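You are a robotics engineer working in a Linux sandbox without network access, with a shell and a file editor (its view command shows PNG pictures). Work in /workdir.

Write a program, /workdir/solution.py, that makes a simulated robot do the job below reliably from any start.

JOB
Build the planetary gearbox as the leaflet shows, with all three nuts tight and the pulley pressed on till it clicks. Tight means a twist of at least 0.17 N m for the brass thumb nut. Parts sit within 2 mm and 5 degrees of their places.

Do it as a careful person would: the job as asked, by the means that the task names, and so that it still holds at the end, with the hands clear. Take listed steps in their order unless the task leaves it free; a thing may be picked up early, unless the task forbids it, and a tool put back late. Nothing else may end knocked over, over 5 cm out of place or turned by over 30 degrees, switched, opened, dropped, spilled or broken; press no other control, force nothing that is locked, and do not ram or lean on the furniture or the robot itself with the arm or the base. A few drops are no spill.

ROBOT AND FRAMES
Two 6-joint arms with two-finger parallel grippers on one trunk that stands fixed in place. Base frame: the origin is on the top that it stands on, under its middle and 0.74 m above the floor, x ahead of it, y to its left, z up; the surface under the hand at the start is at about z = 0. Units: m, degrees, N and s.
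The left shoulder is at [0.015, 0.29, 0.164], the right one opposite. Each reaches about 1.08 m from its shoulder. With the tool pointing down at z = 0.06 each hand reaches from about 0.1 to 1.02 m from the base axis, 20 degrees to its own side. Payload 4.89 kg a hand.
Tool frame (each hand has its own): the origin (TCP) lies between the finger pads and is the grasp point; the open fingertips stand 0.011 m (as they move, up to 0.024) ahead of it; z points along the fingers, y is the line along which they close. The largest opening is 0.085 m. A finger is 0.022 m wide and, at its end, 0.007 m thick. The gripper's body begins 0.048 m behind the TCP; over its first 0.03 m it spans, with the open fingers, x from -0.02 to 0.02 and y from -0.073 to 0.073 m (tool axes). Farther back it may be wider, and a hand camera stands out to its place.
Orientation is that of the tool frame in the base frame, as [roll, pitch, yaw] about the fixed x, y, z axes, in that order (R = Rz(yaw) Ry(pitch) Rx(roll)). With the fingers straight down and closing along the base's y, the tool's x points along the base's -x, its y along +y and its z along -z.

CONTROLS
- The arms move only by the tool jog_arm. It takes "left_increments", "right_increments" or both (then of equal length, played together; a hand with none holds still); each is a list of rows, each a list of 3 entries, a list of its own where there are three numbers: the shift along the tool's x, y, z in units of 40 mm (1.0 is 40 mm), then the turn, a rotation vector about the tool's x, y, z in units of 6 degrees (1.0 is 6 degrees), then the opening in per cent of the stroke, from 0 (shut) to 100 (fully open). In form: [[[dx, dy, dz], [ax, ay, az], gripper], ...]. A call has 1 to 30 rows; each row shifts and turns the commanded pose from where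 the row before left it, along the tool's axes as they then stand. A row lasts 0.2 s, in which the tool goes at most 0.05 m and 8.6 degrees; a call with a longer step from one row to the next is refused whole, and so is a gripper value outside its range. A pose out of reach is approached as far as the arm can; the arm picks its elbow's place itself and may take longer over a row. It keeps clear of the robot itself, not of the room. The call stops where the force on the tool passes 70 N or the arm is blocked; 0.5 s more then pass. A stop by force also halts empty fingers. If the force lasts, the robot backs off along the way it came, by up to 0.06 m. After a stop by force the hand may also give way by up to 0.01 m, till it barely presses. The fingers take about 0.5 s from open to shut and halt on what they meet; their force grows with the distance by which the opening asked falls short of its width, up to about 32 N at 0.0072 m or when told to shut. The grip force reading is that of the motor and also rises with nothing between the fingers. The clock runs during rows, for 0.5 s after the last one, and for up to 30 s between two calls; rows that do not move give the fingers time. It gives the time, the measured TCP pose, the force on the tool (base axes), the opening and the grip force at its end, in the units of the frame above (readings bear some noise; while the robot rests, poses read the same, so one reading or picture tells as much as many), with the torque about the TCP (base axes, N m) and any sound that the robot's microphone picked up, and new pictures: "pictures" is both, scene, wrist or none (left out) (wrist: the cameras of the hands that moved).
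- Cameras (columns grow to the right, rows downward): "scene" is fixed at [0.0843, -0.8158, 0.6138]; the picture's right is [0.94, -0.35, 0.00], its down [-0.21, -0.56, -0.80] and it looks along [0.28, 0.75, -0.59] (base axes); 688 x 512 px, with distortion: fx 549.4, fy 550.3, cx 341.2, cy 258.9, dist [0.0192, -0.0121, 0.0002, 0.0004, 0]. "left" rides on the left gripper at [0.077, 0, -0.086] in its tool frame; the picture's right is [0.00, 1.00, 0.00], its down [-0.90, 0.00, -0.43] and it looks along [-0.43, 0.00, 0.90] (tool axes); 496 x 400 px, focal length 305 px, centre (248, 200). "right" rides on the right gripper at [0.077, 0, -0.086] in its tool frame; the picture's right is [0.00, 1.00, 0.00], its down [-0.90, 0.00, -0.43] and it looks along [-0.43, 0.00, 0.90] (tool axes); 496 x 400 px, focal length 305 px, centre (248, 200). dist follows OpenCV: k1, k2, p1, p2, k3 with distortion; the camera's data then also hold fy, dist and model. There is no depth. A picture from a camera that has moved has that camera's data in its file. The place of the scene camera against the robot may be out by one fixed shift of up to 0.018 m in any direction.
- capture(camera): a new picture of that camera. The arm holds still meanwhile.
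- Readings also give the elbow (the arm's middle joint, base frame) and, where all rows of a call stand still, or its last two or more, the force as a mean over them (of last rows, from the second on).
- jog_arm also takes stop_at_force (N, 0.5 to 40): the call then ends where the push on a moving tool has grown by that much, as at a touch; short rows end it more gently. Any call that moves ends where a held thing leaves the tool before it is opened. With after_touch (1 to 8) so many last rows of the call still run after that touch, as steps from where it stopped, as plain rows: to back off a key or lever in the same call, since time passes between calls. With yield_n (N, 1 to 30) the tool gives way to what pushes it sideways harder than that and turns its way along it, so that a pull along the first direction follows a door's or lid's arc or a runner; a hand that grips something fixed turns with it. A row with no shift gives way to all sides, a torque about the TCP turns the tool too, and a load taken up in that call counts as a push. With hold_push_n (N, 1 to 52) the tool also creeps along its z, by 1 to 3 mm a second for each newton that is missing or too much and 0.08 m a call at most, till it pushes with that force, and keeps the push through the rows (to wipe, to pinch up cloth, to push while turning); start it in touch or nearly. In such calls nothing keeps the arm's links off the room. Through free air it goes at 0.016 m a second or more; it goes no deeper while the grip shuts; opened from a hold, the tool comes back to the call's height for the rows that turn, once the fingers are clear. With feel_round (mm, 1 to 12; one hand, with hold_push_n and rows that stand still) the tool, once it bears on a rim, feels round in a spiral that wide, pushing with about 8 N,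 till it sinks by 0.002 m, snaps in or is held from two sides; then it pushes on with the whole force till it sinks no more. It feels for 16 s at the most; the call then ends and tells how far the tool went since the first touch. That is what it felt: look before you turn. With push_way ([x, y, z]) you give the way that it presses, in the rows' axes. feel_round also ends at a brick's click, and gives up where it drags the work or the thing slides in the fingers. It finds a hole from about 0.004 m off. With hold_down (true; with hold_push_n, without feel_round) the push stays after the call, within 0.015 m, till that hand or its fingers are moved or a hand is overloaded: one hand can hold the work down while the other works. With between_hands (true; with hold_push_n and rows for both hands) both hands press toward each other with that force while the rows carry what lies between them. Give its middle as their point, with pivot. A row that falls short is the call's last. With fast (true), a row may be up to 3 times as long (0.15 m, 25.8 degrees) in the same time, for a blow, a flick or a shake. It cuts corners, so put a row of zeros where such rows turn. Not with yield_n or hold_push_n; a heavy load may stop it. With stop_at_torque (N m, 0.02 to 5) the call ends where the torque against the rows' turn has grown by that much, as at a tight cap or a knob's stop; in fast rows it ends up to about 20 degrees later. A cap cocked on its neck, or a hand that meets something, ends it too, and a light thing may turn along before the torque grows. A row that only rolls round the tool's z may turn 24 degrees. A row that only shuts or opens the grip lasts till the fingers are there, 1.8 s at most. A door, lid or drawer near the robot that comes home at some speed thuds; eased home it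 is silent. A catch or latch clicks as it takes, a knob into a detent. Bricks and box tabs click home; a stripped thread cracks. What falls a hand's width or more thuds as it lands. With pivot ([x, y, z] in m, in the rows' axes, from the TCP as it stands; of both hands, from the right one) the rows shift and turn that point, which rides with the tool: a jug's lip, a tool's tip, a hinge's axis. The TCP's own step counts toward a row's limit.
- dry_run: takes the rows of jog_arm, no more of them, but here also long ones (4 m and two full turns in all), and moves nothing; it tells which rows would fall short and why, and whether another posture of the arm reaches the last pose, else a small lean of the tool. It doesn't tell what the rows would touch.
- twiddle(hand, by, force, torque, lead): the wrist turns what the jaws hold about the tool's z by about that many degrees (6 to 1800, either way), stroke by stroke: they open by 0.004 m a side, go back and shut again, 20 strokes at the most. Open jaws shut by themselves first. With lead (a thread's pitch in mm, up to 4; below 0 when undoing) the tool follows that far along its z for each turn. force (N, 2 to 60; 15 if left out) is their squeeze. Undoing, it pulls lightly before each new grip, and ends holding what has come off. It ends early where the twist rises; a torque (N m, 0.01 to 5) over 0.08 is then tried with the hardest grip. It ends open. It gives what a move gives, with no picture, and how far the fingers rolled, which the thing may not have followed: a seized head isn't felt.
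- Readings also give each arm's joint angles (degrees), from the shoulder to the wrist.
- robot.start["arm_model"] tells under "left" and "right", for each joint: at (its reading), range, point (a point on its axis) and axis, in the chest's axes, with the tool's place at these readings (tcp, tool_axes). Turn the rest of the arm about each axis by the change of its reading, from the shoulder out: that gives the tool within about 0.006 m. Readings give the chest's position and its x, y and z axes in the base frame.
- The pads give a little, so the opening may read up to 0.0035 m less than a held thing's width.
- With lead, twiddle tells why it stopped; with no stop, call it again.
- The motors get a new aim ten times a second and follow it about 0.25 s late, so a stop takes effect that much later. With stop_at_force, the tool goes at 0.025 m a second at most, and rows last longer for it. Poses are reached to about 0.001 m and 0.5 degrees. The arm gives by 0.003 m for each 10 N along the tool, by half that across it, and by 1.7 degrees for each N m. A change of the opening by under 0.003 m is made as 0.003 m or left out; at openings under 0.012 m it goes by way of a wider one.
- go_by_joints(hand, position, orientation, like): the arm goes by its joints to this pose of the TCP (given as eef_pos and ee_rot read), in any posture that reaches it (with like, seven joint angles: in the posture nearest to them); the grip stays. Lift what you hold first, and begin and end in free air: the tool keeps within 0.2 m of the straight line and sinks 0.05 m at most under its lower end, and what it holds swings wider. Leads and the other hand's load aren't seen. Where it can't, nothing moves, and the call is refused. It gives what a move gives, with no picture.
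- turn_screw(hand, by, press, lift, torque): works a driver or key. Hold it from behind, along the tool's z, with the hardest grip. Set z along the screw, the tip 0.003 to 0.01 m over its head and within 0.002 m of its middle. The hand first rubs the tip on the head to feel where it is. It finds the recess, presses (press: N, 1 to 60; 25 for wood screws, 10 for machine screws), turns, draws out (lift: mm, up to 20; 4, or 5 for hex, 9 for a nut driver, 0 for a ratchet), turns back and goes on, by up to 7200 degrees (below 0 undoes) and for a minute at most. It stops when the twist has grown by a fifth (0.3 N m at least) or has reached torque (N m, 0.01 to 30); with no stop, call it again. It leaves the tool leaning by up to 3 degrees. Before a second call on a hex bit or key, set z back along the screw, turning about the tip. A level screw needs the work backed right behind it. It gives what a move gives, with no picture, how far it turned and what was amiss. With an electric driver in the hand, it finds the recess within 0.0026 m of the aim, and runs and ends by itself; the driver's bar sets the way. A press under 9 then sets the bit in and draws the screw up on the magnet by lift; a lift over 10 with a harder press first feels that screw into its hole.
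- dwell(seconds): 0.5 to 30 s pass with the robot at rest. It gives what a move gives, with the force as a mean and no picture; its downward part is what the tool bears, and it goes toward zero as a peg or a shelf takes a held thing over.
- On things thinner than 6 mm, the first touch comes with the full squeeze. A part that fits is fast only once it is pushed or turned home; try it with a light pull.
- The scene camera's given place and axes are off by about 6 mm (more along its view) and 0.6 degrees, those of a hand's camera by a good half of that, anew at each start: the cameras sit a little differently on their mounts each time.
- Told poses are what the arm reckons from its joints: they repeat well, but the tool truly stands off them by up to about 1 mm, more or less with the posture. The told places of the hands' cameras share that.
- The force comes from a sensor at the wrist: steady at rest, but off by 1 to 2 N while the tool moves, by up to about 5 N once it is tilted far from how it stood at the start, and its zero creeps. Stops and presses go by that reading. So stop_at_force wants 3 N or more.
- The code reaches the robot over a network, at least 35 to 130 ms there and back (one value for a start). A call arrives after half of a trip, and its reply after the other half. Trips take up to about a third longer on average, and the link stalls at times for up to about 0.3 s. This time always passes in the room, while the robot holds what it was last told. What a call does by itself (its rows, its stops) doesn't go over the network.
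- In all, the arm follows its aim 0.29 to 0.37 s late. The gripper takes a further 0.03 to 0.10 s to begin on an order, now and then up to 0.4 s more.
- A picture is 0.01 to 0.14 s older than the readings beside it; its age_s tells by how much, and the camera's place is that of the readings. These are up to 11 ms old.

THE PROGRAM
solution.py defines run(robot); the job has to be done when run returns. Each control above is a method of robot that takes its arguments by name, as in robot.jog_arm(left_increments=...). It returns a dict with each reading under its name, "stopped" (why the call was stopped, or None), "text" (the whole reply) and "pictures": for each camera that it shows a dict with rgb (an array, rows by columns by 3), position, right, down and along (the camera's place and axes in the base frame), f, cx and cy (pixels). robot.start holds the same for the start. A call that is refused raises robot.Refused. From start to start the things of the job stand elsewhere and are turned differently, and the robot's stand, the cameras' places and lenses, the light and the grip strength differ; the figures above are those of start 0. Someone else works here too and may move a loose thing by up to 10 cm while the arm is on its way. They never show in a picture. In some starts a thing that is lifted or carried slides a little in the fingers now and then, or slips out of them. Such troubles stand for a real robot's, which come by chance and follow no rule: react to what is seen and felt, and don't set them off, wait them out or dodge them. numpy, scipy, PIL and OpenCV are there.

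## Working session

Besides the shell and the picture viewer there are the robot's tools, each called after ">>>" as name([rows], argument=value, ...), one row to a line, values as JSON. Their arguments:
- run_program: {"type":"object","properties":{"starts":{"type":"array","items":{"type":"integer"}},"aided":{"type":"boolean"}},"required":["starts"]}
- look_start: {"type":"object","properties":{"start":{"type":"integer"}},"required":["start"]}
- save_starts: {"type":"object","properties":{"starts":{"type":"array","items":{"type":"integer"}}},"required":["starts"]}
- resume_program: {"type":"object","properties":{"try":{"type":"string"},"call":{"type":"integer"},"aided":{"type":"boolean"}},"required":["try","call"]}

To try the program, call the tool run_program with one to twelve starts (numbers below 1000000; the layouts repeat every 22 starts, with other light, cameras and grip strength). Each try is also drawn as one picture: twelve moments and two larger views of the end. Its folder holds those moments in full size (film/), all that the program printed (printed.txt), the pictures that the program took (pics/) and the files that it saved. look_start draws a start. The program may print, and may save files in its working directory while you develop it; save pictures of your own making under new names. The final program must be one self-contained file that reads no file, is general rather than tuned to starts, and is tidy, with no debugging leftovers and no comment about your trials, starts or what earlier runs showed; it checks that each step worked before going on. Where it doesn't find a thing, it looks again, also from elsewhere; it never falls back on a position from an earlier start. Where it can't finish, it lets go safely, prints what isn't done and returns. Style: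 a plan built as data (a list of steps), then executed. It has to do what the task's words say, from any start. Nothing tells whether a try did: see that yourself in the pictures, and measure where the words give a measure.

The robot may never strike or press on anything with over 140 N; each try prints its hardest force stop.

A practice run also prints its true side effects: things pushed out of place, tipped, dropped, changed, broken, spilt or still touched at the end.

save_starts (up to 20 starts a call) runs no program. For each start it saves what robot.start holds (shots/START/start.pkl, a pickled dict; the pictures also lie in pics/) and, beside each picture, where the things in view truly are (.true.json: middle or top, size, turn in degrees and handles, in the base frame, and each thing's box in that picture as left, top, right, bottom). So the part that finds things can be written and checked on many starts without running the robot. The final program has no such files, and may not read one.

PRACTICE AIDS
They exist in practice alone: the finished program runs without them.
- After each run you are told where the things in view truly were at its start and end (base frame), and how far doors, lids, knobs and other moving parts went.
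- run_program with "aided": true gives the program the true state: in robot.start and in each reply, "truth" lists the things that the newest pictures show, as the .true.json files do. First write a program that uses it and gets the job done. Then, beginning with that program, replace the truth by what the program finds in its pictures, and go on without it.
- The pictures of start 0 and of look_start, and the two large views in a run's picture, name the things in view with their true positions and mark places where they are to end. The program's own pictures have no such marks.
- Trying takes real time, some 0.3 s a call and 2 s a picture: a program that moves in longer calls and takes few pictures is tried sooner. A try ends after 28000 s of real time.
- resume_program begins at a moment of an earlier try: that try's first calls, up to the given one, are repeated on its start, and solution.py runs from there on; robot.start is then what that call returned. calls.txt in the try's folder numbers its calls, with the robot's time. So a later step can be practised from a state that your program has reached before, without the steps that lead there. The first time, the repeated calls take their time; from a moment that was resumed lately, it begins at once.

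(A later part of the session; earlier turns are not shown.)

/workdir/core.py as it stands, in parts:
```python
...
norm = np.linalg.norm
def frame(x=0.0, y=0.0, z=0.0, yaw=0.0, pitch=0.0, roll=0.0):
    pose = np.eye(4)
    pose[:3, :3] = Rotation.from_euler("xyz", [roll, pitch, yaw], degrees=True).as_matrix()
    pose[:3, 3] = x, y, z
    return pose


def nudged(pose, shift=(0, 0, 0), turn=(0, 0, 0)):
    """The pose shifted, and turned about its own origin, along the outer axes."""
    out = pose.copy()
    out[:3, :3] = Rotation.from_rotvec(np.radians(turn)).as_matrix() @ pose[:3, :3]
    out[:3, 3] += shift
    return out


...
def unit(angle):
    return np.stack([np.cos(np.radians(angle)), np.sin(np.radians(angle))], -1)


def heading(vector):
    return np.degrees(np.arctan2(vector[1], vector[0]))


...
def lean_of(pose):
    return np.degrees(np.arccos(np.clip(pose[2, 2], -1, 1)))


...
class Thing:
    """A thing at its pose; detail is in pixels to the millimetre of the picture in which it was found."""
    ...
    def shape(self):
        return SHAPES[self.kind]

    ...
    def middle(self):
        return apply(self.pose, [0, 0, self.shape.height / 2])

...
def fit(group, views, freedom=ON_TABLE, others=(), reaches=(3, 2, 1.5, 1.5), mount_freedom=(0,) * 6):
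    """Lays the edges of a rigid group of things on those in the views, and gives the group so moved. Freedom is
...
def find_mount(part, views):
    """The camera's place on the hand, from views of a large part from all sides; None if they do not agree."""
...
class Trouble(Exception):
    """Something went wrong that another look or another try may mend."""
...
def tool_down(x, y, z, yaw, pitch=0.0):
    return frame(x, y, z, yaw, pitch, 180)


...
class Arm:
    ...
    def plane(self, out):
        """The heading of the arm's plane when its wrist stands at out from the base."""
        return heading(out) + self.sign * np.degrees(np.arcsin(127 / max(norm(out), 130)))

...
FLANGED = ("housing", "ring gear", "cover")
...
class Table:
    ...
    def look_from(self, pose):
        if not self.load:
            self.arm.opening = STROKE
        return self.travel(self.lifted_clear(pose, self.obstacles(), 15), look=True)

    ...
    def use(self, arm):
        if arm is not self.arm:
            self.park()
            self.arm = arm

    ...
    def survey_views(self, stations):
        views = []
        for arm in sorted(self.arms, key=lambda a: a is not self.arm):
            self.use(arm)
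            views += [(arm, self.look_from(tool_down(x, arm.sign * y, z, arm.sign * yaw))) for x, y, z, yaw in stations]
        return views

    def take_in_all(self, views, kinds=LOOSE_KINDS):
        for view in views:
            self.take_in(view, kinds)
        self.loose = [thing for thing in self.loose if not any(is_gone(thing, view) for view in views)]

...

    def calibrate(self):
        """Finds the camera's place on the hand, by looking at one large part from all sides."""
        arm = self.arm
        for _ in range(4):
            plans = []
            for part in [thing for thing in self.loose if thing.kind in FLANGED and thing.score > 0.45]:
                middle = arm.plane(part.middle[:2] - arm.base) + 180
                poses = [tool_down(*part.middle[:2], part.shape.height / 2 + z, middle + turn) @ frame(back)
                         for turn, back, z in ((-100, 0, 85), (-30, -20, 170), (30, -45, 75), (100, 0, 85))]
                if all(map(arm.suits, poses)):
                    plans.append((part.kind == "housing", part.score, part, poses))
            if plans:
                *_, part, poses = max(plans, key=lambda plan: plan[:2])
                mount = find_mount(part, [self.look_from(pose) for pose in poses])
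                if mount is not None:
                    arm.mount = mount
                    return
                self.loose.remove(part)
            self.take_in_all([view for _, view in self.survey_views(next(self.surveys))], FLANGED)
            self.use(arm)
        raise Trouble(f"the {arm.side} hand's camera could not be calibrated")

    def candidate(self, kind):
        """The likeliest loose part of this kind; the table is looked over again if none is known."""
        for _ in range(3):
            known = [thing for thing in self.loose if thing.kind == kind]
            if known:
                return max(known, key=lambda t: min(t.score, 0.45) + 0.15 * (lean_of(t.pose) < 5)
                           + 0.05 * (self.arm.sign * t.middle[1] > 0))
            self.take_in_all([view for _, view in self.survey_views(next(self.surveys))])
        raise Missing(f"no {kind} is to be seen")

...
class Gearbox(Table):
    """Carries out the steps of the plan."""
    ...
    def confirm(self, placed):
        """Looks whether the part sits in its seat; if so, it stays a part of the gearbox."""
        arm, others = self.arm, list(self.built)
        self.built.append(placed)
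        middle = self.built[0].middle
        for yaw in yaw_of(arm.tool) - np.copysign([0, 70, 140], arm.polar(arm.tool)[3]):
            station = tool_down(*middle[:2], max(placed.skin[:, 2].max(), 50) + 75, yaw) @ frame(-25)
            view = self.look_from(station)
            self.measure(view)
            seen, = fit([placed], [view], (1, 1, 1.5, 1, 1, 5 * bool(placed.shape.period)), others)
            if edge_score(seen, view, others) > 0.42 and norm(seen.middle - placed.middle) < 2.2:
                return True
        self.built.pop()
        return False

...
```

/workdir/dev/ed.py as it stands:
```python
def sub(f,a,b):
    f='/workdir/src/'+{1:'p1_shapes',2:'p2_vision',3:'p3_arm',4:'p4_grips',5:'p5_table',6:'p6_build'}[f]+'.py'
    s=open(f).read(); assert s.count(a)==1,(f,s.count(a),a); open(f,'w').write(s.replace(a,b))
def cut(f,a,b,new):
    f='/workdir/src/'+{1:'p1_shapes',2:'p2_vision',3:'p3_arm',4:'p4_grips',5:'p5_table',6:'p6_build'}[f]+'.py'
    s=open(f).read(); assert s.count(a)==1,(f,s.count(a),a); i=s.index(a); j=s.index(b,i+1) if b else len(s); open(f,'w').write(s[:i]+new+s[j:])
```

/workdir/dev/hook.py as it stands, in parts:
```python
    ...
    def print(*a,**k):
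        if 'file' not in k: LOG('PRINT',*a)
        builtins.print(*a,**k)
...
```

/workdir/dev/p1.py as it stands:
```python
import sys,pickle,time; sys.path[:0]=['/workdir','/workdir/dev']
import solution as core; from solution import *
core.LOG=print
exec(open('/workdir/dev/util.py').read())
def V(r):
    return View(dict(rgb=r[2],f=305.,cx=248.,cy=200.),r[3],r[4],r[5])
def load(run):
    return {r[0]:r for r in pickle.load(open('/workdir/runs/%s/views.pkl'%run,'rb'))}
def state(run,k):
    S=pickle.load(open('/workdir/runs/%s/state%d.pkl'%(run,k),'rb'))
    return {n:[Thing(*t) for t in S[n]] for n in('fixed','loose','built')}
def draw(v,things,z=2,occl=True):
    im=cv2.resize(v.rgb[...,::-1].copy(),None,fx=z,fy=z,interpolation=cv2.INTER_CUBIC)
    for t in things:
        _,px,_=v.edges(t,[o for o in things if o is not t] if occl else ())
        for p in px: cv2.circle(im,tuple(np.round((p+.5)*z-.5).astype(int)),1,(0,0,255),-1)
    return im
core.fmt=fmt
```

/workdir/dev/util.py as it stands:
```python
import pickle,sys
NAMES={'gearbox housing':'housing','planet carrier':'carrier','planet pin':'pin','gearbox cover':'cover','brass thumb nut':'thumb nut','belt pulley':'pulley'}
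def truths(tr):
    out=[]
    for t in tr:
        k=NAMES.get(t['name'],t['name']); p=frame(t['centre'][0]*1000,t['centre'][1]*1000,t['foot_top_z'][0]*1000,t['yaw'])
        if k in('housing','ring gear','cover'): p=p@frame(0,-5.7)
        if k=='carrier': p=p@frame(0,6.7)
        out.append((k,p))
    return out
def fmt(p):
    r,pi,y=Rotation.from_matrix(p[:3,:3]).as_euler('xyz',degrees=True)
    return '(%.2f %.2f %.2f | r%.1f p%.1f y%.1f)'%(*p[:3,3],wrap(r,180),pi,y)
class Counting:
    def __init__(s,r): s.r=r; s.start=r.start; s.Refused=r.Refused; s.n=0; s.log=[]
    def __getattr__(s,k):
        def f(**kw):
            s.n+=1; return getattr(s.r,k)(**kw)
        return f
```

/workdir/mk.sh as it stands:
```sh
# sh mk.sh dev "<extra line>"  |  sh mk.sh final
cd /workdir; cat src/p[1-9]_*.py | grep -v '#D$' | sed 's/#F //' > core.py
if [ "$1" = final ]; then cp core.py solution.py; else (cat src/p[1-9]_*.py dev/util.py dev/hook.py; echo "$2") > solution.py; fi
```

```bash
cd /workdir && ls shots | head -30 | tr '\n' ' '; ls shots/8 shots/8/pics; sed -n 60,92p src/p2_vision.py; cat dev/p5.py; grep -h -v "found" runs/015_start17/log.txt runs/015_start2/log.txt | cut -c1-230 | grep -E "placed|SLIP|lies|held|PRINT|rubbed|lowered"
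```

```text
0 1 10 11 12 13 14 15 16 17 18 19 2 20 21 22 25 3 4 5 6 7 8 9 shots/8:
pics
start.pkl

shots/8/pics:
000_left.json
000_left.png
000_left.true.json
000_right.json
000_right.png
000_right.true.json
000_scene.json
000_scene.png
000_scene.true.json
    def sample(self, image, pixels):
        cells = np.clip(np.round(pixels).astype(int), 0, np.array(self.clear.shape[::-1]) - 1)
        return image[cells[..., 1], cells[..., 0]]

    def share_shown(self, thing):
        return self.sample(self.clear, self.project(thing.skin)).mean()

    @cached_property
    def looks(self):
        """For each pixel, how far it looks like mat, light, dark, brass, blue and red."""
        logs = np.log(cv2.GaussianBlur(self.rgb.astype(np.float32), (0, 0), 0.7) + 8)
        colour = np.dstack([logs[..., 0] - logs[..., 1], logs[..., 2] - logs[..., 1], logs.mean(2)])
        greenness = -(colour[..., 0] + colour[..., 1]) - abs(colour[..., 0] - colour[..., 1]) / 2
        mat = (self.clear & (greenness > np.percentile(greenness[self.clear], 85) - 0.1)).astype(np.float32)
        for width in (15, 6):
            small = cv2.resize(np.dstack([colour * mat[..., None], mat]), None, fx=0.25, fy=0.25,
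                               interpolation=cv2.INTER_AREA)
            around = cv2.GaussianBlur(small, (0, 0), width) + 0.02 * small.mean((0, 1))
            red, blue, light = np.moveaxis(colour - cv2.resize(around[..., :3] / around[..., 3:], mat.shape[::-1]), 2, 0)
            grey, warm = 4.3 * red + 3.2 * blue, 0.6 * red - 0.8 * blue
            shares = [ramp(np.minimum(warm - 0.08, -0.03 - blue), 0, 0.12), ramp(-warm, 0.12, 0.25), ramp(red, 0.28, 0.42)]
            shares[2] = shares[2] * (1 - shares[0])
            plain = np.clip(1 - sum(shares), 0, 1)
            other = plain * np.maximum(ramp(grey, 0.2, 0.6), ramp(-light, 0.8, 1.2))
            dark = ramp(-light, 0.15, 0.55)
            mat = ((plain - other > 0.9) & self.clear).astype(np.float32)
        return np.dstack([plain - other, other * (1 - dark), other * dark, *shares]).astype(np.float32)

    @cached_property
    def gains(self):
        """For each kind of surface, how much each pixel speaks for it."""
        return np.moveaxis(self.looks @ np.float32(list(SURFACES.values())).T, 2, 0) * self.clear

from p1 import *
NOM=frame(77, 0, -86, pitch=-25.5) @ frame(yaw=90)
for run,xy in(('013_start2',(295,-30)),('013_start1',(302,28)),('013_start5',(333,0)),('013_start17',(253,51))):
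  D=load(run)
  for ns in ((11,12,13,14),(16,17,18,19)):
    if run=='013_start2' and ns[0]==16: continue
    t=time.time(); vs=[V(D[n]) for n in ns]
    for v in vs: v.mount=NOM
    find_mount(Thing('housing',frame(*xy)),vs); print('%.1fs'%(time.time()-t))
[26 104s 148r] held (-0.48 0.00 29.60 | r-0.0 p-0.1 y-165.3) best (-0.25 -0.14 29.60 | r-0.0 p-0.1 y-165.3) other (-0.76 -0.14 30.00 | r0.2 p1.1 y-165.3) [0.72 0.73] ([0.193, 0.105, 0.091], [0.085, 0.097], -10.0, 0) [193.  104.1  
[30 112s 157r] lowered (-0.00 0.03 0.10 | r0.3 p-0.3 y-0.4) [ 0.8 -0.6  0.8]
[33 116s 162r] placed (-0.01 0.31 0.40 | r0.0 p-0.3 y-0.0) 0.87 ([0.254, 0.051, 0.014], [0.008, 0.02], -10.0, 0)
[40 140s 190r] held (0.08 0.00 55.10 | r-0.1 p0.5 y104.8) best (-0.40 0.39 55.24 | r-0.4 p1.0 y104.9) other (-0.49 0.38 55.32 | r-0.4 p1.0 y104.9) [0.63 0.63] ([0.314, -0.013, 0.107], [0.085, 0.128], 30.0, 1) [310.6  -7.6 106.7]
[42 147s 201r] lowered (0.23 0.08 0.04 | r-0.1 p-0.1 y0.1) [ 0.7 -0.2  0.5]
[45 151s 207r] placed (0.28 0.03 2.65 | r-0.9 p-0.5 y0.1) 0.74 ([0.257, 0.045, 0.022], [0.001, 0.043], 29.0, 0)
[46 156s 211r] placed (-0.26 -0.12 2.30 | r0.1 p-1.3 y0.1) 0.75 ([0.257, 0.045, 0.022], [0.001, 0.043], 29.0, 0)
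[47 160s 215r] placed (-0.25 -0.52 2.72 | r0.8 p-0.6 y-0.3) 0.77 ([0.257, 0.045, 0.022], [0.001, 0.043], 29.0, 0)
[76 288s 358r] PRINT Stopped: no carrier is to be seen. Not done: carrier, pin, pin, pin, ring gear, planet gear, planet gear, planet gear, sun gear, cover, thumb nut, small bearing, pulley.
[26 99s 143r]    said ['stopped in row 11 (left hand): the held thing left the tool; the commanded pose is now the measured one']
[26 99s 143r] SLIP large bearing (308.32 50.19 85.20 | r0.1 p0.4 y49.9) gearbox [14. 80. 57.] ['stopped in row 11 (left hand): the held thing left the tool; the commanded pose is now the measured one']
[27 103s 149r]   lies ([0.299, 0.045, 0.006], [0.0, 0.012], 48.0, 0)
[27 103s 149r] PRINT large bearing: the large bearing slipped out of the fingers; trying again
[34 120s 167r] held (0.18 -0.00 29.10 | r-0.1 p-0.0 y74.7) best (0.01 0.37 29.10 | r-0.1 p-0.0 y74.7) other (-0.66 0.33 29.74 | r-1.4 p-0.6 y74.7) [0.8  0.82] ([0.214, -0.015, 0.091], [0.085, 0.097], 39.0, 0) [214.3 -15.5  90.8]
[38 127s 178r] lowered (0.16 0.24 0.20 | r-0.0 p0.0 y0.1) [-0.1 -0.6  0.6]
[41 132s 183r] placed (-0.04 0.14 0.07 | r0.3 p0.2 y0.0) 0.91 ([0.295, -0.03, 0.014], [0.008, 0.02], 38.0, 0)
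[48 146s 201r] held (-0.13 0.00 55.59 | r0.1 p-0.5 y75.2) best (-0.08 -0.08 55.17 | r0.1 p-0.9 y74.8) other (-0.36 -0.18 55.44 | r-0.1 p-1.1 y74.9) [0.56 0.56] ([0.32, -0.115, 0.106], [0.084, 0.128], 31.0, 1) [ 316.7 -110.2  105.4
[51 154s 213r] lowered (-0.31 0.39 -0.13 | r-0.2 p-0.1 y0.2) [0.1 0.3 0.3]
[54 159s 218r] placed (-0.09 0.18 2.29 | r-0.5 p0.3 y-0.2) 0.77 ([0.298, -0.036, 0.022], [0.001, 0.043], 30.0, 0)
[55 163s 222r] placed (0.04 -0.06 2.25 | r-0.7 p-0.7 y0.1) 0.74 ([0.298, -0.036, 0.022], [0.001, 0.043], 30.0, 0)
[56 166s 226r] placed (-0.10 -0.13 2.28 | r0.4 p-0.8 y-0.1) 0.76 ([0.298, -0.036, 0.022], [0.001, 0.043], 30.0, 0)
[85 292s 362r] PRINT Stopped: no carrier is to be seen. Not done: carrier, pin, pin, pin, ring gear, planet gear, planet gear, planet gear, sun gear, cover, thumb nut, small bearing, pulley.
```

```bash
cd /workdir/dev && python - <<'E'
from ed import *
sub(6,"""            seen, = fit([placed], [view], (1, 1, 1.5, 1, 1, 5 * bool(placed.shape.period)), others)""","""            seen, = fit([placed], [view], (1, 1, 0.2, 0.5, 0.5, 5 * bool(placed.shape.period)), others)""")
sub(6,"norm(seen.middle - placed.middle) < 2.2","norm((seen.middle - placed.middle)[:2]) < 2.2")
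cut(5,"    def calibrate(self):","    def candidate(self, kind):",'''    def views_round(self, part):
        """Poses from which the camera sees the part from all sides; near the arm's base they lean away from it."""
        arm = self.arm
        out = part.middle[:2] - arm.base
        for lean in (0, 12, 24, 36):
            top = nudged(frame(*part.middle), turn=lean * np.r_[unit(heading(out) + 90), 0])
            poses = [top @ tool_down(0, 0, z, arm.plane(out) + 180 + turn) @ frame(back)
                     for turn, back, z in ((-100, 0, 85), (-30, -20, 170), (30, -45, 75), (100, 0, 85))]
            if all(map(arm.suits, poses)):
                return poses
        return []

    def calibrate(self):
        """Finds the camera's place on the hand, by looking at one large part from all sides."""
        arm = self.arm
        for _ in range(4):
            parts = [t for t in self.loose if t.kind in FLANGED and t.score > 0.45 and self.views_round(t)]
            if parts:
                part = max(parts, key=lambda thing: (thing.kind == "housing", thing.score))
                mount = find_mount(part, [self.look_from(pose) for pose in self.views_round(part)])
                if mount is not None:
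                    arm.mount = mount
                    return
                self.loose.remove(part)
            self.take_in_all([view for _, view in self.survey_views(next(self.surveys))], FLANGED)
            self.use(arm)
        raise Trouble(f"the {arm.side} hand's camera could not be calibrated")

''')
E
cd /workdir && sh mk.sh dev "" && cat > dev/c1.py <<'E'
from p1 import *
import json
class R: pass
for n in range(22):
    st=pickle.load(open('/workdir/shots/%d/start.pkl'%n,'rb')); r=R(); r.start=st
    g=Gearbox(r); tr=json.load(open('/workdir/shots/%d/pics/000_scene.true.json'%n))
    tr=tr if isinstance(tr,list) else tr.get('things',tr)
    T=[Thing(k,p) for k,p in truths(tr) if k in FLANGED]
    s=''
    for t in T:
        s+=' %s(%4d,%4d)'%(t.kind[:4],*t.middle[:2])
        for g.arm in g.arms:
            p=g.views_round(t); s+=' %3s'%('%d'%(180-lean_of(p[0])+.5) if p else '-')
    print(n,s)
E
cd dev && python c1.py
```

```text
0  hous( 400, -26)   0   0 ring( 351,-177)   -   0 cove( 312,-314)   -   0
1  hous( 302,  28)   0   0 ring( 308,-145)   0   0 cove( 247,-296)   -  12
2  hous( 295, -30)   0   0 ring( 351,-171)   -   0 cove( 299,-354)   -  12
3  hous( 318, -35)   0   0 ring( 358,-214)   -   0 cove( 286,-424)   -  12
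4  hous( 317,  51)   0   0 ring( 349,-159)   0   0 cove( 404,-342)   -   0
5  hous( 333,   0)   0   0 ring( 124, 128)   0   - cove( 312,-328)   -   0
6  hous( 319, -12)   0   0 ring( 100,-101)   -   0
7  hous( 329,  -8)   0   0 ring( 349,-190)   -   0 cove( 325,-333)   -   0
8  hous( 118, 228)  12   - ring( 106,-107)   -   0 cove( 442,-397)   -   0
9  hous( 295, -33)   0   0 ring( 319,-164)   0   0 cove( 410,-411)   -   0
10  hous( 334,  45)   0   0 ring( 166, 111)   0   - cove( 225,-204)   -   0
11  hous( 269,   9)   0   0 ring( 297,-149)   0   0 cove( 305,-395)   -  12
12  hous( 240,  21)   0   0 ring( 360,-175)   -   0 cove( 335,-353)   -   0
13  hous( 181, -50)   0   0 ring( 388,-182)   -   0 cove( 325,-330)   -   0
14  hous( 292,  65)   0   0 ring( 331,-114)   0   0 cove( 192,-145)   -   0
15  hous( 177, -74)   0   0 ring( 316,-139)   0   0 cove( 516,-219)   -   0
16  hous( 398,  35)   0   0 ring( 279,-116)   0   0 cove( 317,-346)   -   0
17  hous( 253,  51)   0   0 ring( 386,-123)   0   0 cove( 478,-284)   -   0
18  hous( 305, -11)   0   0 ring( 311,-146)   0   0 cove( 354,-438)   -   0
19  hous( 239,  51)   0   0 ring( 271,-140)   0   0 cove( 273,-282)   -  12
20  hous( 263,  13)   0   0 ring( 299,-138)   0   0 cove( 280,-295)   -  12
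21  hous( 273, 147)   0   - ring( 134,  44)   0   -
```

```bash
cd /workdir/dev && python - <<'E'
import json,pickle,glob
for n in (6,21):
    seen={}
    for c in('scene','left','right'):
        tr=json.load(open('/workdir/shots/%d/pics/000_%s.true.json'%(n,c)))
        tr=tr if isinstance(tr,list) else tr['things']
        for t in tr: seen[(t['name'],tuple(t['centre']))]=1
    print(n,[(k[0],[round(x*1000) for x in k[1]]) for k in seen])
E
ls /workdir/runs
```

```text
6 [('gearbox housing', [320, -18, 34]), ('large bearing', [66, 227, 6]), ('planet carrier', [171, 238, 21]), ('planet pin', [270, 406, 15]), ('planet gear', [196, 348, 11]), ('planet gear', [221, 57, 11]), ('planet gear', [369, 308, 11]), ('ring gear', [100, -107, 7]), ('sun gear', [228, 132, 30]), ('brass thumb nut', [332, 110, 7]), ('brass thumb nut', [350, 222, 7]), ('belt pulley', [176, 166, 8]), ('gearbox leaflet', [536, 118, 133]), ('shaft rest', [260, 270, 11])]
21 [('gearbox housing', [279, 147, 34]), ('planet carrier', [383, 401, 21]), ('planet pin', [374, 98, 15]), ('planet gear', [539, 379, 11]), ('planet pin', [192, 154, 15]), ('planet gear', [344, 255, 11]), ('planet pin', [389, 279, 15]), ('planet gear', [170, 374, 11]), ('ring gear', [129, 45, 7]), ('sun gear', [304, 9, 30]), ('small bearing', [281, -150, 5]), ('brass thumb nut', [400, -11, 7]), ('brass thumb nut', [393, -107, 7]), ('belt pulley', [396, -194, 8]), ('gearbox leaflet', [538, 108, 133]), ('shaft rest', [260, 320, 11])]
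002_start1
004_start0
005_start0
006_start10
007_start1
008_start1
009_start2
010_start17
011_start17
012_start110
012_start111
012_start112
012_start113
012_start114
012_start115
012_start116
012_start117
012_start118
012_start119
012_start120
013_start1
013_start17
013_start2
013_start5
014_start1
015_start17
015_start2
015_start3
015_start8
```

View /workdir/shots/21/pics/000_scene.png

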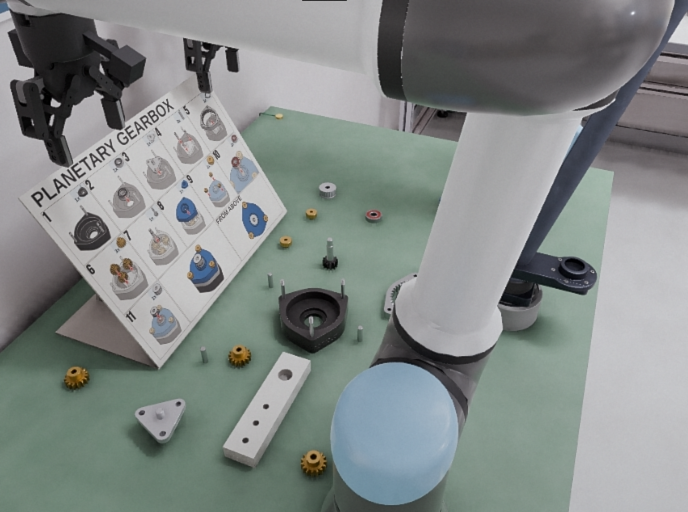

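```bash
cd /workdir && sh mk.sh dev ""
```

```text
(no output)
```

>>> run_program(starts=[8,13,21,6], aided=true)

```text
start 8: the program ran to its end; ended at 329 s after 116 calls; force stops 0; side effects: none; picture: runs/016_start8/film.png
truly, at the start (base frame, m): gearbox housing middle [0.113, 0.229, 0.034], turned 86.0 degrees; large bearing middle [0.232, 0.016, 0.006], turned -143.0 degrees; planet carrier middle [0.207, 0.103, 0.021], turned 17.0 degrees; planet pin middle [0.482, 0.235, 0.015], turned -107.0 degrees; planet gear middle [0.373, 0.09, 0.011], turned 30.0 degrees; planet pin middle [0.337, 0.289, 0.015], turned 68.0 degrees; planet gear middle [0.373, 0.196, 0.011], turned -70.0 degrees; planet pin middle [0.113, 0.121, 0.015], turned 52.0 degrees; planet gear middle [0.372, -0.067, 0.011], turned 102.0 degrees; ring gear middle [0.112, -0.106, 0.007], turned -79.0 degrees; sun gear middle [0.465, -0.09, 0.03], turned 8.0 degrees; gearbox cover middle [0.443, -0.403, 0.014], turned -172.0 degrees; small bearing middle [0.237, -0.186, 0.005], turned -111.0 degrees; brass thumb nut middle [0.295, -0.017, 0.007], turned 109.0 degrees; brass thumb nut middle [0.313, -0.182, 0.007], turned 32.0 degrees; brass thumb nut middle [0.312, -0.132, 0.007], turned -63.0 degrees
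truly, at the end (base frame, m): gearbox housing middle [0.113, 0.229, 0.034], turned 86.0 degrees; large bearing middle [0.232, 0.016, 0.006], turned -143.0 degrees; planet carrier middle [0.207, 0.103, 0.021], turned 17.0 degrees; planet pin middle [0.482, 0.235, 0.015], turned -107.0 degrees; planet gear middle [0.373, 0.09, 0.011], turned 30.0 degrees; planet pin middle [0.337, 0.289, 0.015], turned 68.0 degrees; planet gear middle [0.373, 0.196, 0.011], turned -70.0 degrees; planet pin middle [0.113, 0.121, 0.015], turned 52.0 degrees; planet gear middle [0.372, -0.067, 0.011], turned 102.0 degrees; ring gear middle [0.112, -0.106, 0.007], turned -79.0 degrees; sun gear middle [0.465, -0.09, 0.03], turned 8.0 degrees; gearbox cover middle [0.443, -0.403, 0.014], turned -172.0 degrees; small bearing middle [0.237, -0.186, 0.005], turned -111.0 degrees; brass thumb nut middle [0.295, -0.017, 0.007], turned 109.0 degrees; brass thumb nut middle [0.313, -0.182, 0.007], turned 32.0 degrees; brass thumb nut middle [0.312, -0.132, 0.007], turned -63.0 degrees
housing: the fingers did not get hold of the housing; trying again
housing: the fingers did not get hold of the housing; trying again
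housing: the fingers did not get hold of the housing; trying again
housing: the fingers did not get hold of the housing; trying again
housing: the fingers did not get hold of the housing; trying again
housing: the fingers did not get hold of the housing; trying again
housing: the fingers did not get hold of the housing; trying again
housing: the fingers did not get hold of the housing; trying again
housing: the fingers did not get hold of the housing; trying again
housing: the fingers did not get hold of the housing; trying again
housing: the fingers did not get hold of the housing; trying again
housing: the fingers did not get hold of the housing; trying again
Stopped: the fingers did not get hold of the housing. Not done: housing, large bearing, carrier, pin, pin, pin, ring gear, planet gear, planet gear, planet gear, sun gear, cover, thumb nut, thumb nut, thumb nut, small bearing, pulley.

start 13: the program ran to its end; ended at 1236 s after 328 calls; force stops 0; side effects: none; picture: runs/016_start13/film.png
truly, at the start (base frame, m): gearbox housing middle [0.181, -0.045, 0.034], turned 1.0 degrees; large bearing middle [0.12, 0.287, 0.006], turned -147.0 degrees; planet carrier middle [0.226, 0.073, 0.021], turned 17.0 degrees; planet pin middle [0.125, 0.061, 0.015], turned 174.0 degrees; planet gear middle [0.464, 0.031, 0.011], turned 158.0 degrees; planet pin middle [0.447, 0.274, 0.015], turned 60.0 degrees; planet gear middle [0.374, 0.126, 0.011], turned -92.0 degrees; planet pin middle [0.45, 0.182, 0.015], turned 27.0 degrees; planet gear middle [0.358, 0.046, 0.011], turned 100.0 degrees; ring gear middle [0.394, -0.183, 0.007], turned -96.0 degrees; sun gear middle [0.149, -0.307, 0.03], turned -169.0 degrees; gearbox cover middle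 [0.331, -0.33, 0.014], turned -90.0 degrees; small bearing middle [0.424, -0.059, 0.005], turned 40.0 degrees; brass thumb nut middle [0.261, -0.454, 0.007], turned 146.0 degrees; brass thumb nut middle [0.295, -0.032, 0.007], turned 19.0 degrees; brass thumb nut middle [0.449, -0.372, 0.007], turned 132.0 degrees
truly, at the end (base frame, m): gearbox housing middle [0.179, -0.046, 0.034], turned 1.0 degrees; ring gear middle [0.184, -0.054, 0.037], turned -119.0 degrees; gearbox cover middle [0.179, -0.046, 0.058], turned 1.0 degrees; small bearing middle [0.179, -0.052, 0.071], turned 71.0 degrees; brass thumb nut middle [0.227, -0.078, 0.069], turned -161.0 degrees; brass thumb nut middle [0.179, 0.002, 0.069], turned -154.0 degrees; brass thumb nut middle [0.133, -0.08, 0.069], turned 179.0 degrees; belt pulley middle [0.179, -0.052, 0.085], turned 70.0 degrees
pulley: the right arm fell short; trying again
Stopped: no pulley is to be seen. Not done: pulley.

start 21: the program ran to its end; ended at 1343 s after 357 calls; force stops 0; side effects: none; picture: runs/016_start21/film.png
truly, at the start (base frame, m): gearbox housing middle [0.279, 0.147, 0.034], turned -97.0 degrees; planet carrier middle [0.383, 0.401, 0.021], turned 99.0 degrees; planet pin middle [0.374, 0.098, 0.015], turned -99.0 degrees; planet gear middle [0.539, 0.379, 0.011], turned 66.0 degrees; planet pin middle [0.192, 0.154, 0.015], turned 2.0 degrees; planet gear middle [0.344, 0.255, 0.011], turned -143.0 degrees; planet pin middle [0.389, 0.279, 0.015], turned 4.0 degrees; planet gear middle [0.17, 0.374, 0.011], turned -134.0 degrees; ring gear middle [0.129, 0.045, 0.007], turned 81.0 degrees; sun gear middle [0.304, 0.009, 0.03], turned -92.0 degrees; small bearing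 middle [0.281, -0.15, 0.005], turned 71.0 degrees; brass thumb nut middle [0.4, -0.011, 0.007], turned 18.0 degrees; brass thumb nut middle [0.393, -0.107, 0.007], turned 101.0 degrees; belt pulley middle [0.396, -0.194, 0.008], turned -120.0 degrees; gearbox leaflet middle [0.538, 0.108, 0.133], turned -90.0 degrees; shaft rest middle [0.26, 0.32, 0.011], turned -90.0 degrees
truly, at the end (base frame, m): gearbox housing middle [0.277, 0.147, 0.034], turned -98.0 degrees; ring gear middle [0.268, 0.143, 0.037], turned 142.0 degrees; sun gear middle [0.272, 0.148, 0.06], turned -72.0 degrees; gearbox cover middle [0.269, 0.153, 0.058], turned 22.0 degrees; small bearing middle [0.271, 0.148, 0.071], turned 104.0 degrees; brass thumb nut middle [0.325, 0.14, 0.069], turned -41.0 degrees; brass thumb nut middle [0.251, 0.198, 0.069], turned 25.0 degrees; brass thumb nut middle [0.238, 0.105, 0.069], turned 81.0 degrees; belt pulley middle [0.272, 0.148, 0.085], turned -68.0 degrees; shaft rest middle [0.26, 0.32, 0.011], turned -90.0 degrees
pulley: the right arm fell short; trying again
Stopped: no pulley is to be seen. Not done: pulley.

start 6: the program ran to its end; ended at 586 s after 216 calls; force stops 0; side effects: none; picture: runs/016_start6/film.png
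truly, at the start (base frame, m): gearbox housing middle [0.32, -0.018, 0.034], turned -177.0 degrees; large bearing middle [0.066, 0.227, 0.006], turned -92.0 degrees; planet carrier middle [0.171, 0.238, 0.021], turned -179.0 degrees; planet pin middle [0.27, 0.406, 0.015], turned -76.0 degrees; planet gear middle [0.196, 0.348, 0.011], turned -51.0 degrees; planet gear middle [0.221, 0.057, 0.011], turned 141.0 degrees; planet gear middle [0.369, 0.308, 0.011], turned -138.0 degrees; ring gear middle [0.1, -0.107, 0.007], turned 174.0 degrees; sun gear middle [0.228, 0.132, 0.03], turned 97.0 degrees; brass thumb nut middle [0.332, 0.11, 0.007], turned 24.0 degrees; brass thumb nut middle [0.35, 0.222, 0.007], turned -159.0 degrees; belt pulley middle [0.176, 0.166, 0.008], turned -4.0 degrees; gearbox leaflet middle [0.536, 0.118, 0.133], turned -91.0 degrees; shaft rest middle [0.26, 0.27, 0.011], turned -90.0 degrees
truly, at the end (base frame, m): gearbox housing middle [0.32, -0.018, 0.034], turned -177.0 degrees; planet carrier middle [0.319, -0.005, 0.022], turned -173.0 degrees; planet pin middle [0.298, -0.028, 0.039], turned -92.0 degrees; planet gear middle [0.148, 0.081, 0.011], turned -80.0 degrees; planet pin middle [0.316, 0.015, 0.039], turned -115.0 degrees; planet gear middle [0.316, 0.015, 0.041], turned 158.0 degrees; planet pin middle [0.344, -0.023, 0.039], turned 12.0 degrees; planet gear middle [0.298, -0.028, 0.041], turned 161.0 degrees; ring gear middle [0.32, -0.018, 0.037], turned -176.0 degrees; sun gear middle [0.228, 0.132, 0.03], turned 97.0 degrees; gearbox cover middle [0.348, -0.373, 0.014], turned -173.0 degrees; small bearing middle [0.11, -0.292, 0.005], turned -3.0 degrees; brass thumb nut middle [0.332, 0.11, 0.007], turned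 24.0 degrees; brass thumb nut middle [0.316, -0.131, 0.007], turned -149.0 degrees; brass thumb nut middle [0.35, 0.222, 0.007], turned -159.0 degrees; belt pulley middle [0.176, 0.166, 0.008], turned -4.0 degrees
carrier: the carrier slipped out of the fingers; trying again
pin: the pin slipped out of the fingers; trying again
Stopped: no planet gear is to be seen. Not done: planet gear, sun gear, cover, thumb nut, thumb nut, thumb nut, small bearing, pulley.
```

```bash
cd /workdir; grep -v "found" runs/016_start13/log.txt | cut -c1-250 | sed -n '/===== 12/,$p' | cut -c1-420 | head -70
```

```text
[194 457s 580r] ===== 12 thumb nut
[197 461s 583r] hold right (295.43 -31.66 29.92 | r0.0 p0.0 y-134.1) 22 14 direct part (295.43 -31.66 0.00 | r0.0 p0.0 y0.9)
[200 466s 586r] grip 22.0 err (0.33 0.43 -0.58 | r0.2 p-0.2 y-0.2) None
[201 470s 589r] held (-0.22 0.00 30.50 | r-0.0 p-0.3 y-134.8) best (-0.53 0.09 30.50 | r-0.0 p-0.3 y-134.8) other (-1.12 0.05 31.57 | r-0.5 p-0.6 y-134.8) [0.72 0.74] ([0.251, -0.044, 0.112], [0.105, 0.119], 29.0, 0) [251.6 -43.9 111.6]
[201 470s 589r] gearbox by cover (0.33 -0.21 0.00 | r0.0 p0.0 y-0.0) 0.69
[205 476s 598r] lowered (-0.00 0.56 0.10 | r-0.0 p-0.0 y-0.4) [ 0.9  0.2 -2.7]
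[206 538s 712r] twiddled (-0.96 0.64 -3.00 | r0.8 p-0.5 y159.6) ['fingers rolled: 1060.0', 'strokes: 7'] {'stopped': None, 'time_s': 538.5, 'fingers rolled': 1060.0, 'strokes': 7, 'pictures': {}}
[208 600s 876r] twiddled (-0.28 0.90 0.60 | r0.4 p-0.0 y159.4) ['fingers rolled: 900.0', 'strokes: 6'] {'stopped': None, 'time_s': 599.6, 'fingers rolled': 900.0, 'strokes': 6, 'pictures': {}}
[210 644s 994r] twiddled (0.14 1.37 0.50 | r0.0 p0.8 y24.3) ['fingers rolled: 380.0', 'strokes: 5', 'stopped: the twist at the wrist rose to the torque asked for'] {'stopped': 'the twist at the wrist rose to the torque asked for', 'time_s': 644.0, 'f
[213 648s 998r] gearbox by cover (0.21 0.87 0.00 | r0.0 p0.0 y0.8) 0.67
[213 648s 998r] placed (0.28 -0.16 0.01 | r0.1 p-0.0 y-0.0) 0.74 ([0.178, 0.003, 0.069], [0.062, 0.076], -154.0, 0)
[213 648s 998r] ===== 13 thumb nut
[216 654s 1003r] hold right (266.67 -458.53 27.95 | r0.0 p-25.0 y136.1) 22 14 relay part (262.06 -454.09 0.00 | r0.0 p0.0 y1.1)
[219 660s 1007r] grip 21.7 err (-0.44 0.53 0.07 | r-0.2 p0.0 y0.3) None
[222 666s 1015r] set down thumb nut (350.00 -360.00 0.00 | r0.0 p0.0 y31.1) err (0.14 -1.21 0.07 | r-0.2 p0.1 y0.2)
[227 672s 1020r] hold right (449.13 -371.86 29.92 | r0.0 p0.0 y165.3) 22 14 direct part (449.13 -371.86 0.00 | r0.0 p0.0 y0.3)
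[230 678s 1025r] grip 22.0 err (-0.11 0.61 -0.28 | r-0.3 p0.1 y0.4) None
[231 684s 1034r] held (0.06 0.00 30.20 | r-0.3 p0.0 y164.6) best (-0.30 -0.03 30.20 | r-0.3 p0.0 y164.6) other (-0.93 -0.04 31.36 | r-0.0 p-0.7 y164.6) [0.71 0.72] ([0.245, -0.076, 0.112], [0.105, 0.119], -157.0, 1) [245.6 -75.3 111.9]
[231 684s 1034r] gearbox by cover (0.31 -0.65 0.00 | r0.0 p0.0 y0.2) 0.66
[233 688s 1043r] lowered (0.60 -0.57 -0.60 | r-0.0 p-0.1 y0.2) [ 0.1 -0.4 -0.2]
[234 752s 1220r] twiddled (0.62 -0.02 -2.80 | r-0.3 p0.2 y159.3) ['fingers rolled: 1060.0', 'strokes: 7'] {'stopped': None, 'time_s': 752.1, 'fingers rolled': 1060.0, 'strokes': 7, 'pictures': {}}
[236 813s 1390r] twiddled (0.93 -0.06 0.20 | r-1.1 p0.5 y159.3) ['fingers rolled: 900.0', 'strokes: 6'] {'stopped': None, 'time_s': 812.6, 'fingers rolled': 900.0, 'strokes': 6, 'pictures': {}}
[238 846s 1513r] twiddled (0.84 -0.03 1.20 | r0.5 p-0.8 y22.2) ['fingers rolled: 200.0', 'strokes: 4', 'stopped: the twist at the wrist rose to the torque asked for'] {'stopped': 'the twist at the wrist rose to the torque asked for', 'time_s': 846.4,
[241 851s 1518r] gearbox by cover (-0.36 1.21 0.00 | r0.0 p0.0 y-0.0) 0.68
[241 851s 1518r] placed (0.37 -0.51 -0.02 | r0.0 p-0.0 y-0.0) 0.83 ([0.134, -0.08, 0.069], [0.062, 0.076], -180.0, 0)
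[241 851s 1518r] ===== 14 thumb nut
[244 856s 1523r] hold right (349.27 -360.69 29.92 | r0.0 p0.0 y164.8) 22 14 direct part (349.27 -360.69 0.00 | r0.0 p0.0 y-0.2)
[247 861s 1527r] grip 21.7 err (0.02 0.19 0.22 | r-0.1 p-0.2 y-0.1) None
[248 867s 1536r] held (0.09 0.00 29.70 | r-0.0 p-0.2 y165.1) best (-0.36 0.00 29.70 | r-0.0 p-0.2 y165.1) other (-0.82 0.04 30.41 | r0.2 p-0.4 y165.1) [0.71 0.72] ([0.236, -0.095, 0.113], [0.105, 0.12], -131.0, 2) [236.2 -94.6 112.8]
[248 867s 1536r] gearbox by cover (0.01 -0.63 0.00 | r0.0 p0.0 y-0.1) 0.67
[250 870s 1545r] lowered (-0.48 -0.23 -0.40 | r0.4 p0.1 y-0.2) [ 0.  -0.7 -0.2]
[251 934s 1740r] twiddled (-0.07 -0.29 -2.10 | r0.2 p-0.4 y139.1) ['fingers rolled: 1040.0', 'strokes: 7'] {'stopped': None, 'time_s': 934.2, 'fingers rolled': 1040.0, 'strokes': 7, 'pictures': {}}
[253 996s 1946r] twiddled (-0.04 -1.15 2.00 | r0.6 p-0.0 y149.0) ['fingers rolled: 910.0', 'strokes: 6'] {'stopped': None, 'time_s': 996.0, 'fingers rolled': 910.0, 'strokes': 6, 'pictures': {}}
[255 1031s 2058r] twiddled (0.92 -1.44 0.89 | r-0.5 p0.1 y-26.6) ['fingers rolled: 226.0', 'strokes: 4', 'stopped: the twist at the wrist rose to the torque asked for'] {'stopped': 'the twist at the wrist rose to the torque asked for', 'time_s': 1031
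[258 1035s 2063r] gearbox by cover (-0.73 1.05 0.00 | r0.0 p0.0 y-0.7) 0.68
[258 1035s 2063r] placed (0.39 -0.28 0.02 | r-0.0 p0.1 y-0.0) 0.73 ([0.227, -0.078, 0.069], [0.062, 0.076], -161.0, 0)
[258 1035s 2063r] ===== 15 small bearing
[261 1039s 2067r] hold right (424.04 -58.69 29.70 | r0.0 p0.0 y-149.1) 32 14 direct part (424.04 -58.69 0.00 | r0.0 p0.0 y0.9)
[264 1045s 2073r] grip 31.5 err (0.36 0.44 -0.00 | r-0.1 p0.1 y0.3) None
[265 1050s 2080r] held (-0.42 -0.00 29.70 | r-0.0 p0.1 y-150.3) best (-0.64 0.05 29.70 | r-0.0 p0.1 y-150.3) other (-1.30 0.02 30.48 | r0.1 p0.9 y-150.3) [0.65 0.66] ([0.255, -0.052, 0.109], [0.104, 0.114], 60.0, 0) [255.6 -51.6 109.3]
[265 1050s 2080r] gearbox by cover (0.50 -0.61 0.00 | r0.0 p0.0 y0.4) 0.69
[267 1056s 2093r] lowered (0.05 0.12 -4.00 | r0.3 p0.3 y-0.1) [ 0.4  0.1 -0.7]
[268 1060s 2126r] rubbed 0.7 (0.00 0.30 -4.00 | r0.1 p0.0 y-0.0) [-0.3 -1.9  5.9]
[269 1061s 2141r] lowered (-0.08 0.29 -0.10 | r0.3 p0.3 y-0.1) [ 0.6 -0.1  0.5]
[272 1065s 2152r] gearbox by cover (-0.32 0.45 0.00 | r0.0 p0.0 y-0.5) 0.63
[272 1065s 2152r] placed (0.18 0.30 0.06 | r0.0 p-0.1 y-0.0) 0.76 ([0.179, -0.052, 0.071], [0.066, 0.076], 70.0, 0)
[272 1065s 2152r] ===== 16 pulley
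[275 1069s 2160r] hold right (168.22 -192.81 27.24 | r0.0 p-25.0 y-149.9) 34 14 relay part (168.10 -192.88 0.00 | r0.0 p0.0 y0.1)
[278 1077s 2167r] grip 33.6 err (0.56 0.36 -0.25 | r-0.1 p0.0 y-0.1) None
[281 1083s 2175r] set down pulley (250.00 -200.00 0.00 | r0.0 p0.0 y0.1) err (0.18 -0.73 0.08 | r-0.0 p-0.0 y0.1)
[286 1088s 2183r] hold right (250.07 -200.60 25.50 | r0.0 p0.0 y-163.7) 34 14 direct part (250.07 -200.60 0.00 | r0.0 p0.0 y1.3)
[289 1095s 2189r] grip 33.6 err (-0.16 -0.25 -0.50 | r0.0 p0.0 y0.2) None
[290 1099s 2195r] held (0.16 0.00 26.00 | r0.0 p0.0 y-165.2) best (0.14 0.05 26.00 | r0.0 p0.0 y-165.2) other (0.18 0.05 25.85 | r0.1 p0.3 y-165.2) [0.65 0.65] None [245.2 -90.2 112.1]
[290 1099s 2195r] gearbox by cover (0.25 -0.38 0.00 | r0.0 p0.0 y0.3) 0.63
[294 1106s 2217r] lowered (-0.04 0.05 0.20 | r0.0 p0.3 y0.1) [ 0.2 -0.7  0.9]
[295 1109s 2245r]    said ['heard: snap']
[295 1109s 2245r] pressed (-1.26 0.03 6.50 | r-0.0 p0.0 y0.1) [-2.6 -3.8 33.2] ['heard: snap']
[297 1112s 2259r] short (179.70 -50.80 108.60 | r0.0 p0.0 y-124.4) (180.30 -50.20 120.40 | r0.0 p0.0 y-124.4) [ 51.8  -6.6   0.  133.6 127.   90.   -3.7] []
[298 1114s 2260r] PRINT pulley: the right arm fell short; trying again
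[327 1228s 2375r] PRINT Stopped: no pulley is to be seen. Not done: pulley.
```

```bash
cd /workdir && grep -v "found" runs/016_start21/log.txt | sed -n '/===== 16/,$p' | cut -c1-500 | head -30; echo; grep -v "found" runs/016_start8/log.txt | cut -c1-250 | head -16
```

```text
[312 1183s 2301r] ===== 16 pulley
[315 1188s 2308r] hold right (396.19 -192.91 25.50 | r0.0 p0.0 y-166.1) 34 14 direct part (396.19 -192.91 0.00 | r0.0 p0.0 y-1.1)
[318 1195s 2314r] grip 32.800000000000004 err (0.28 0.08 0.30 | r0.1 p0.0 y0.1) None
[319 1201s 2326r] held (-0.28 0.00 25.20 | r0.1 p-0.0 y-165.1) best (0.03 0.29 25.20 | r0.1 p-0.0 y-165.1) other (-0.16 0.28 25.24 | r0.3 p0.5 y-165.1) [0.7  0.69] ([0.345, 0.124, 0.114], [0.106, 0.122], -77.0, 0) [345.1 124.5 114.1]
[319 1201s 2326r] gearbox by cover (0.05 0.13 0.00 | r0.0 p0.0 y-0.3) 0.71
[323 1209s 2348r] lowered (-0.04 -0.08 -0.10 | r-0.2 p0.2 y-0.4) [-0.7  0.4  1.4]
[324 1212s 2374r]    said ['heard: snap']
[324 1212s 2374r] pressed (-1.59 -0.38 5.80 | r-0.2 p-0.1 y-0.4) [-3.9 -4.4 33.3] ['heard: snap']
[326 1215s 2390r] short (271.40 148.00 106.10 | r-0.1 p0.1 y-112.8) (272.02 149.54 120.30 | r-0.1 p0.1 y-112.8) [ 56.8  22.    0.  100.3 122.5  89.9 -10.4] []
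[327 1216s 2390r] PRINT pulley: the right arm fell short; trying again
[356 1333s 2493r] PRINT Stopped: no pulley is to be seen. Not done: pulley.

[14 51s 52r] calibration cover (442.03 -397.75 0.00 | r0.0 p0.0 y67.9) (80.29 0.16 -87.76 | r-25.7 p-0.2 y89.8) [0.71 0.72 0.71 0.7 ]
[19 75s 77r] calibration housing (118.32 229.26 0.00 | r0.0 p0.0 y86.0) (76.54 3.03 -86.97 | r-25.6 p0.3 y90.0) [0.71 0.65 0.7  0.71]
[19 75s 96r] ===== 0 housing
[22 95s 111r] hold left (98.04 187.66 37.96 | r0.0 p-25.0 y145.9) 10.3 14 relay part (118.26 229.33 0.00 | r0.0 p0.0 y85.9)
[24 103s 117r] grip 24.400000000000002 err (-0.03 -0.73 -2.70 | r0.0 p0.2 y0.1) stopped in row 20 (left hand): the force on the tool changed by as much as was asked; the commanded pose now lies on the row's line, as far along as the tool got
[27 109s 125r] PRINT housing: the fingers did not get hold of the housing; trying again
[30 114s 130r] hold left (98.14 187.48 37.96 | r0.0 p-25.0 y146.1) 10.3 14 relay part (118.27 229.20 0.00 | r0.0 p0.0 y86.1)
[32 122s 136r] grip 24.8 err (0.14 0.08 -2.62 | r-0.2 p-0.1 y0.3) stopped in row 20 (left hand): the force on the tool changed by as much as was asked; the commanded pose now lies on the row's line, as far along as the tool got
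[35 128s 145r] PRINT housing: the fingers did not get hold of the housing; trying again
[38 134s 151r] hold left (97.89 187.84 37.96 | r0.0 p-25.0 y146.0) 10.3 14 relay part (118.10 229.52 0.00 | r0.0 p0.0 y86.0)
[40 142s 156r] grip 24.0 err (-1.46 -0.40 -3.26 | r0.1 p-0.3 y-0.0) stopped in row 20 (left hand): the force on the tool changed by as much as was asked; the commanded pose now lies on the row's line, as far along as the tool got
[43 147s 164r] PRINT housing: the fingers did not get hold of the housing; trying again
[46 153s 170r] hold left (98.14 187.47 37.96 | r0.0 p-25.0 y146.0) 10.3 14 relay part (118.33 229.15 0.00 | r0.0 p0.0 y86.0)
[48 160s 174r] grip 24.8 err (-0.77 -0.01 -2.83 | r0.0 p0.2 y-0.3) stopped in row 19 (left hand): the force on the tool changed by as much as was asked; the commanded pose now lies on the row's line, as far along as the tool got
[51 166s 182r] PRINT housing: the fingers did not get hold of the housing; trying again
[54 172s 187r] hold left (97.99 187.66 37.96 | r0.0 p-25.0 y146.0) 10.3 14 relay part (118.17 229.35 0.00 | r0.0 p0.0 y86.0)
```

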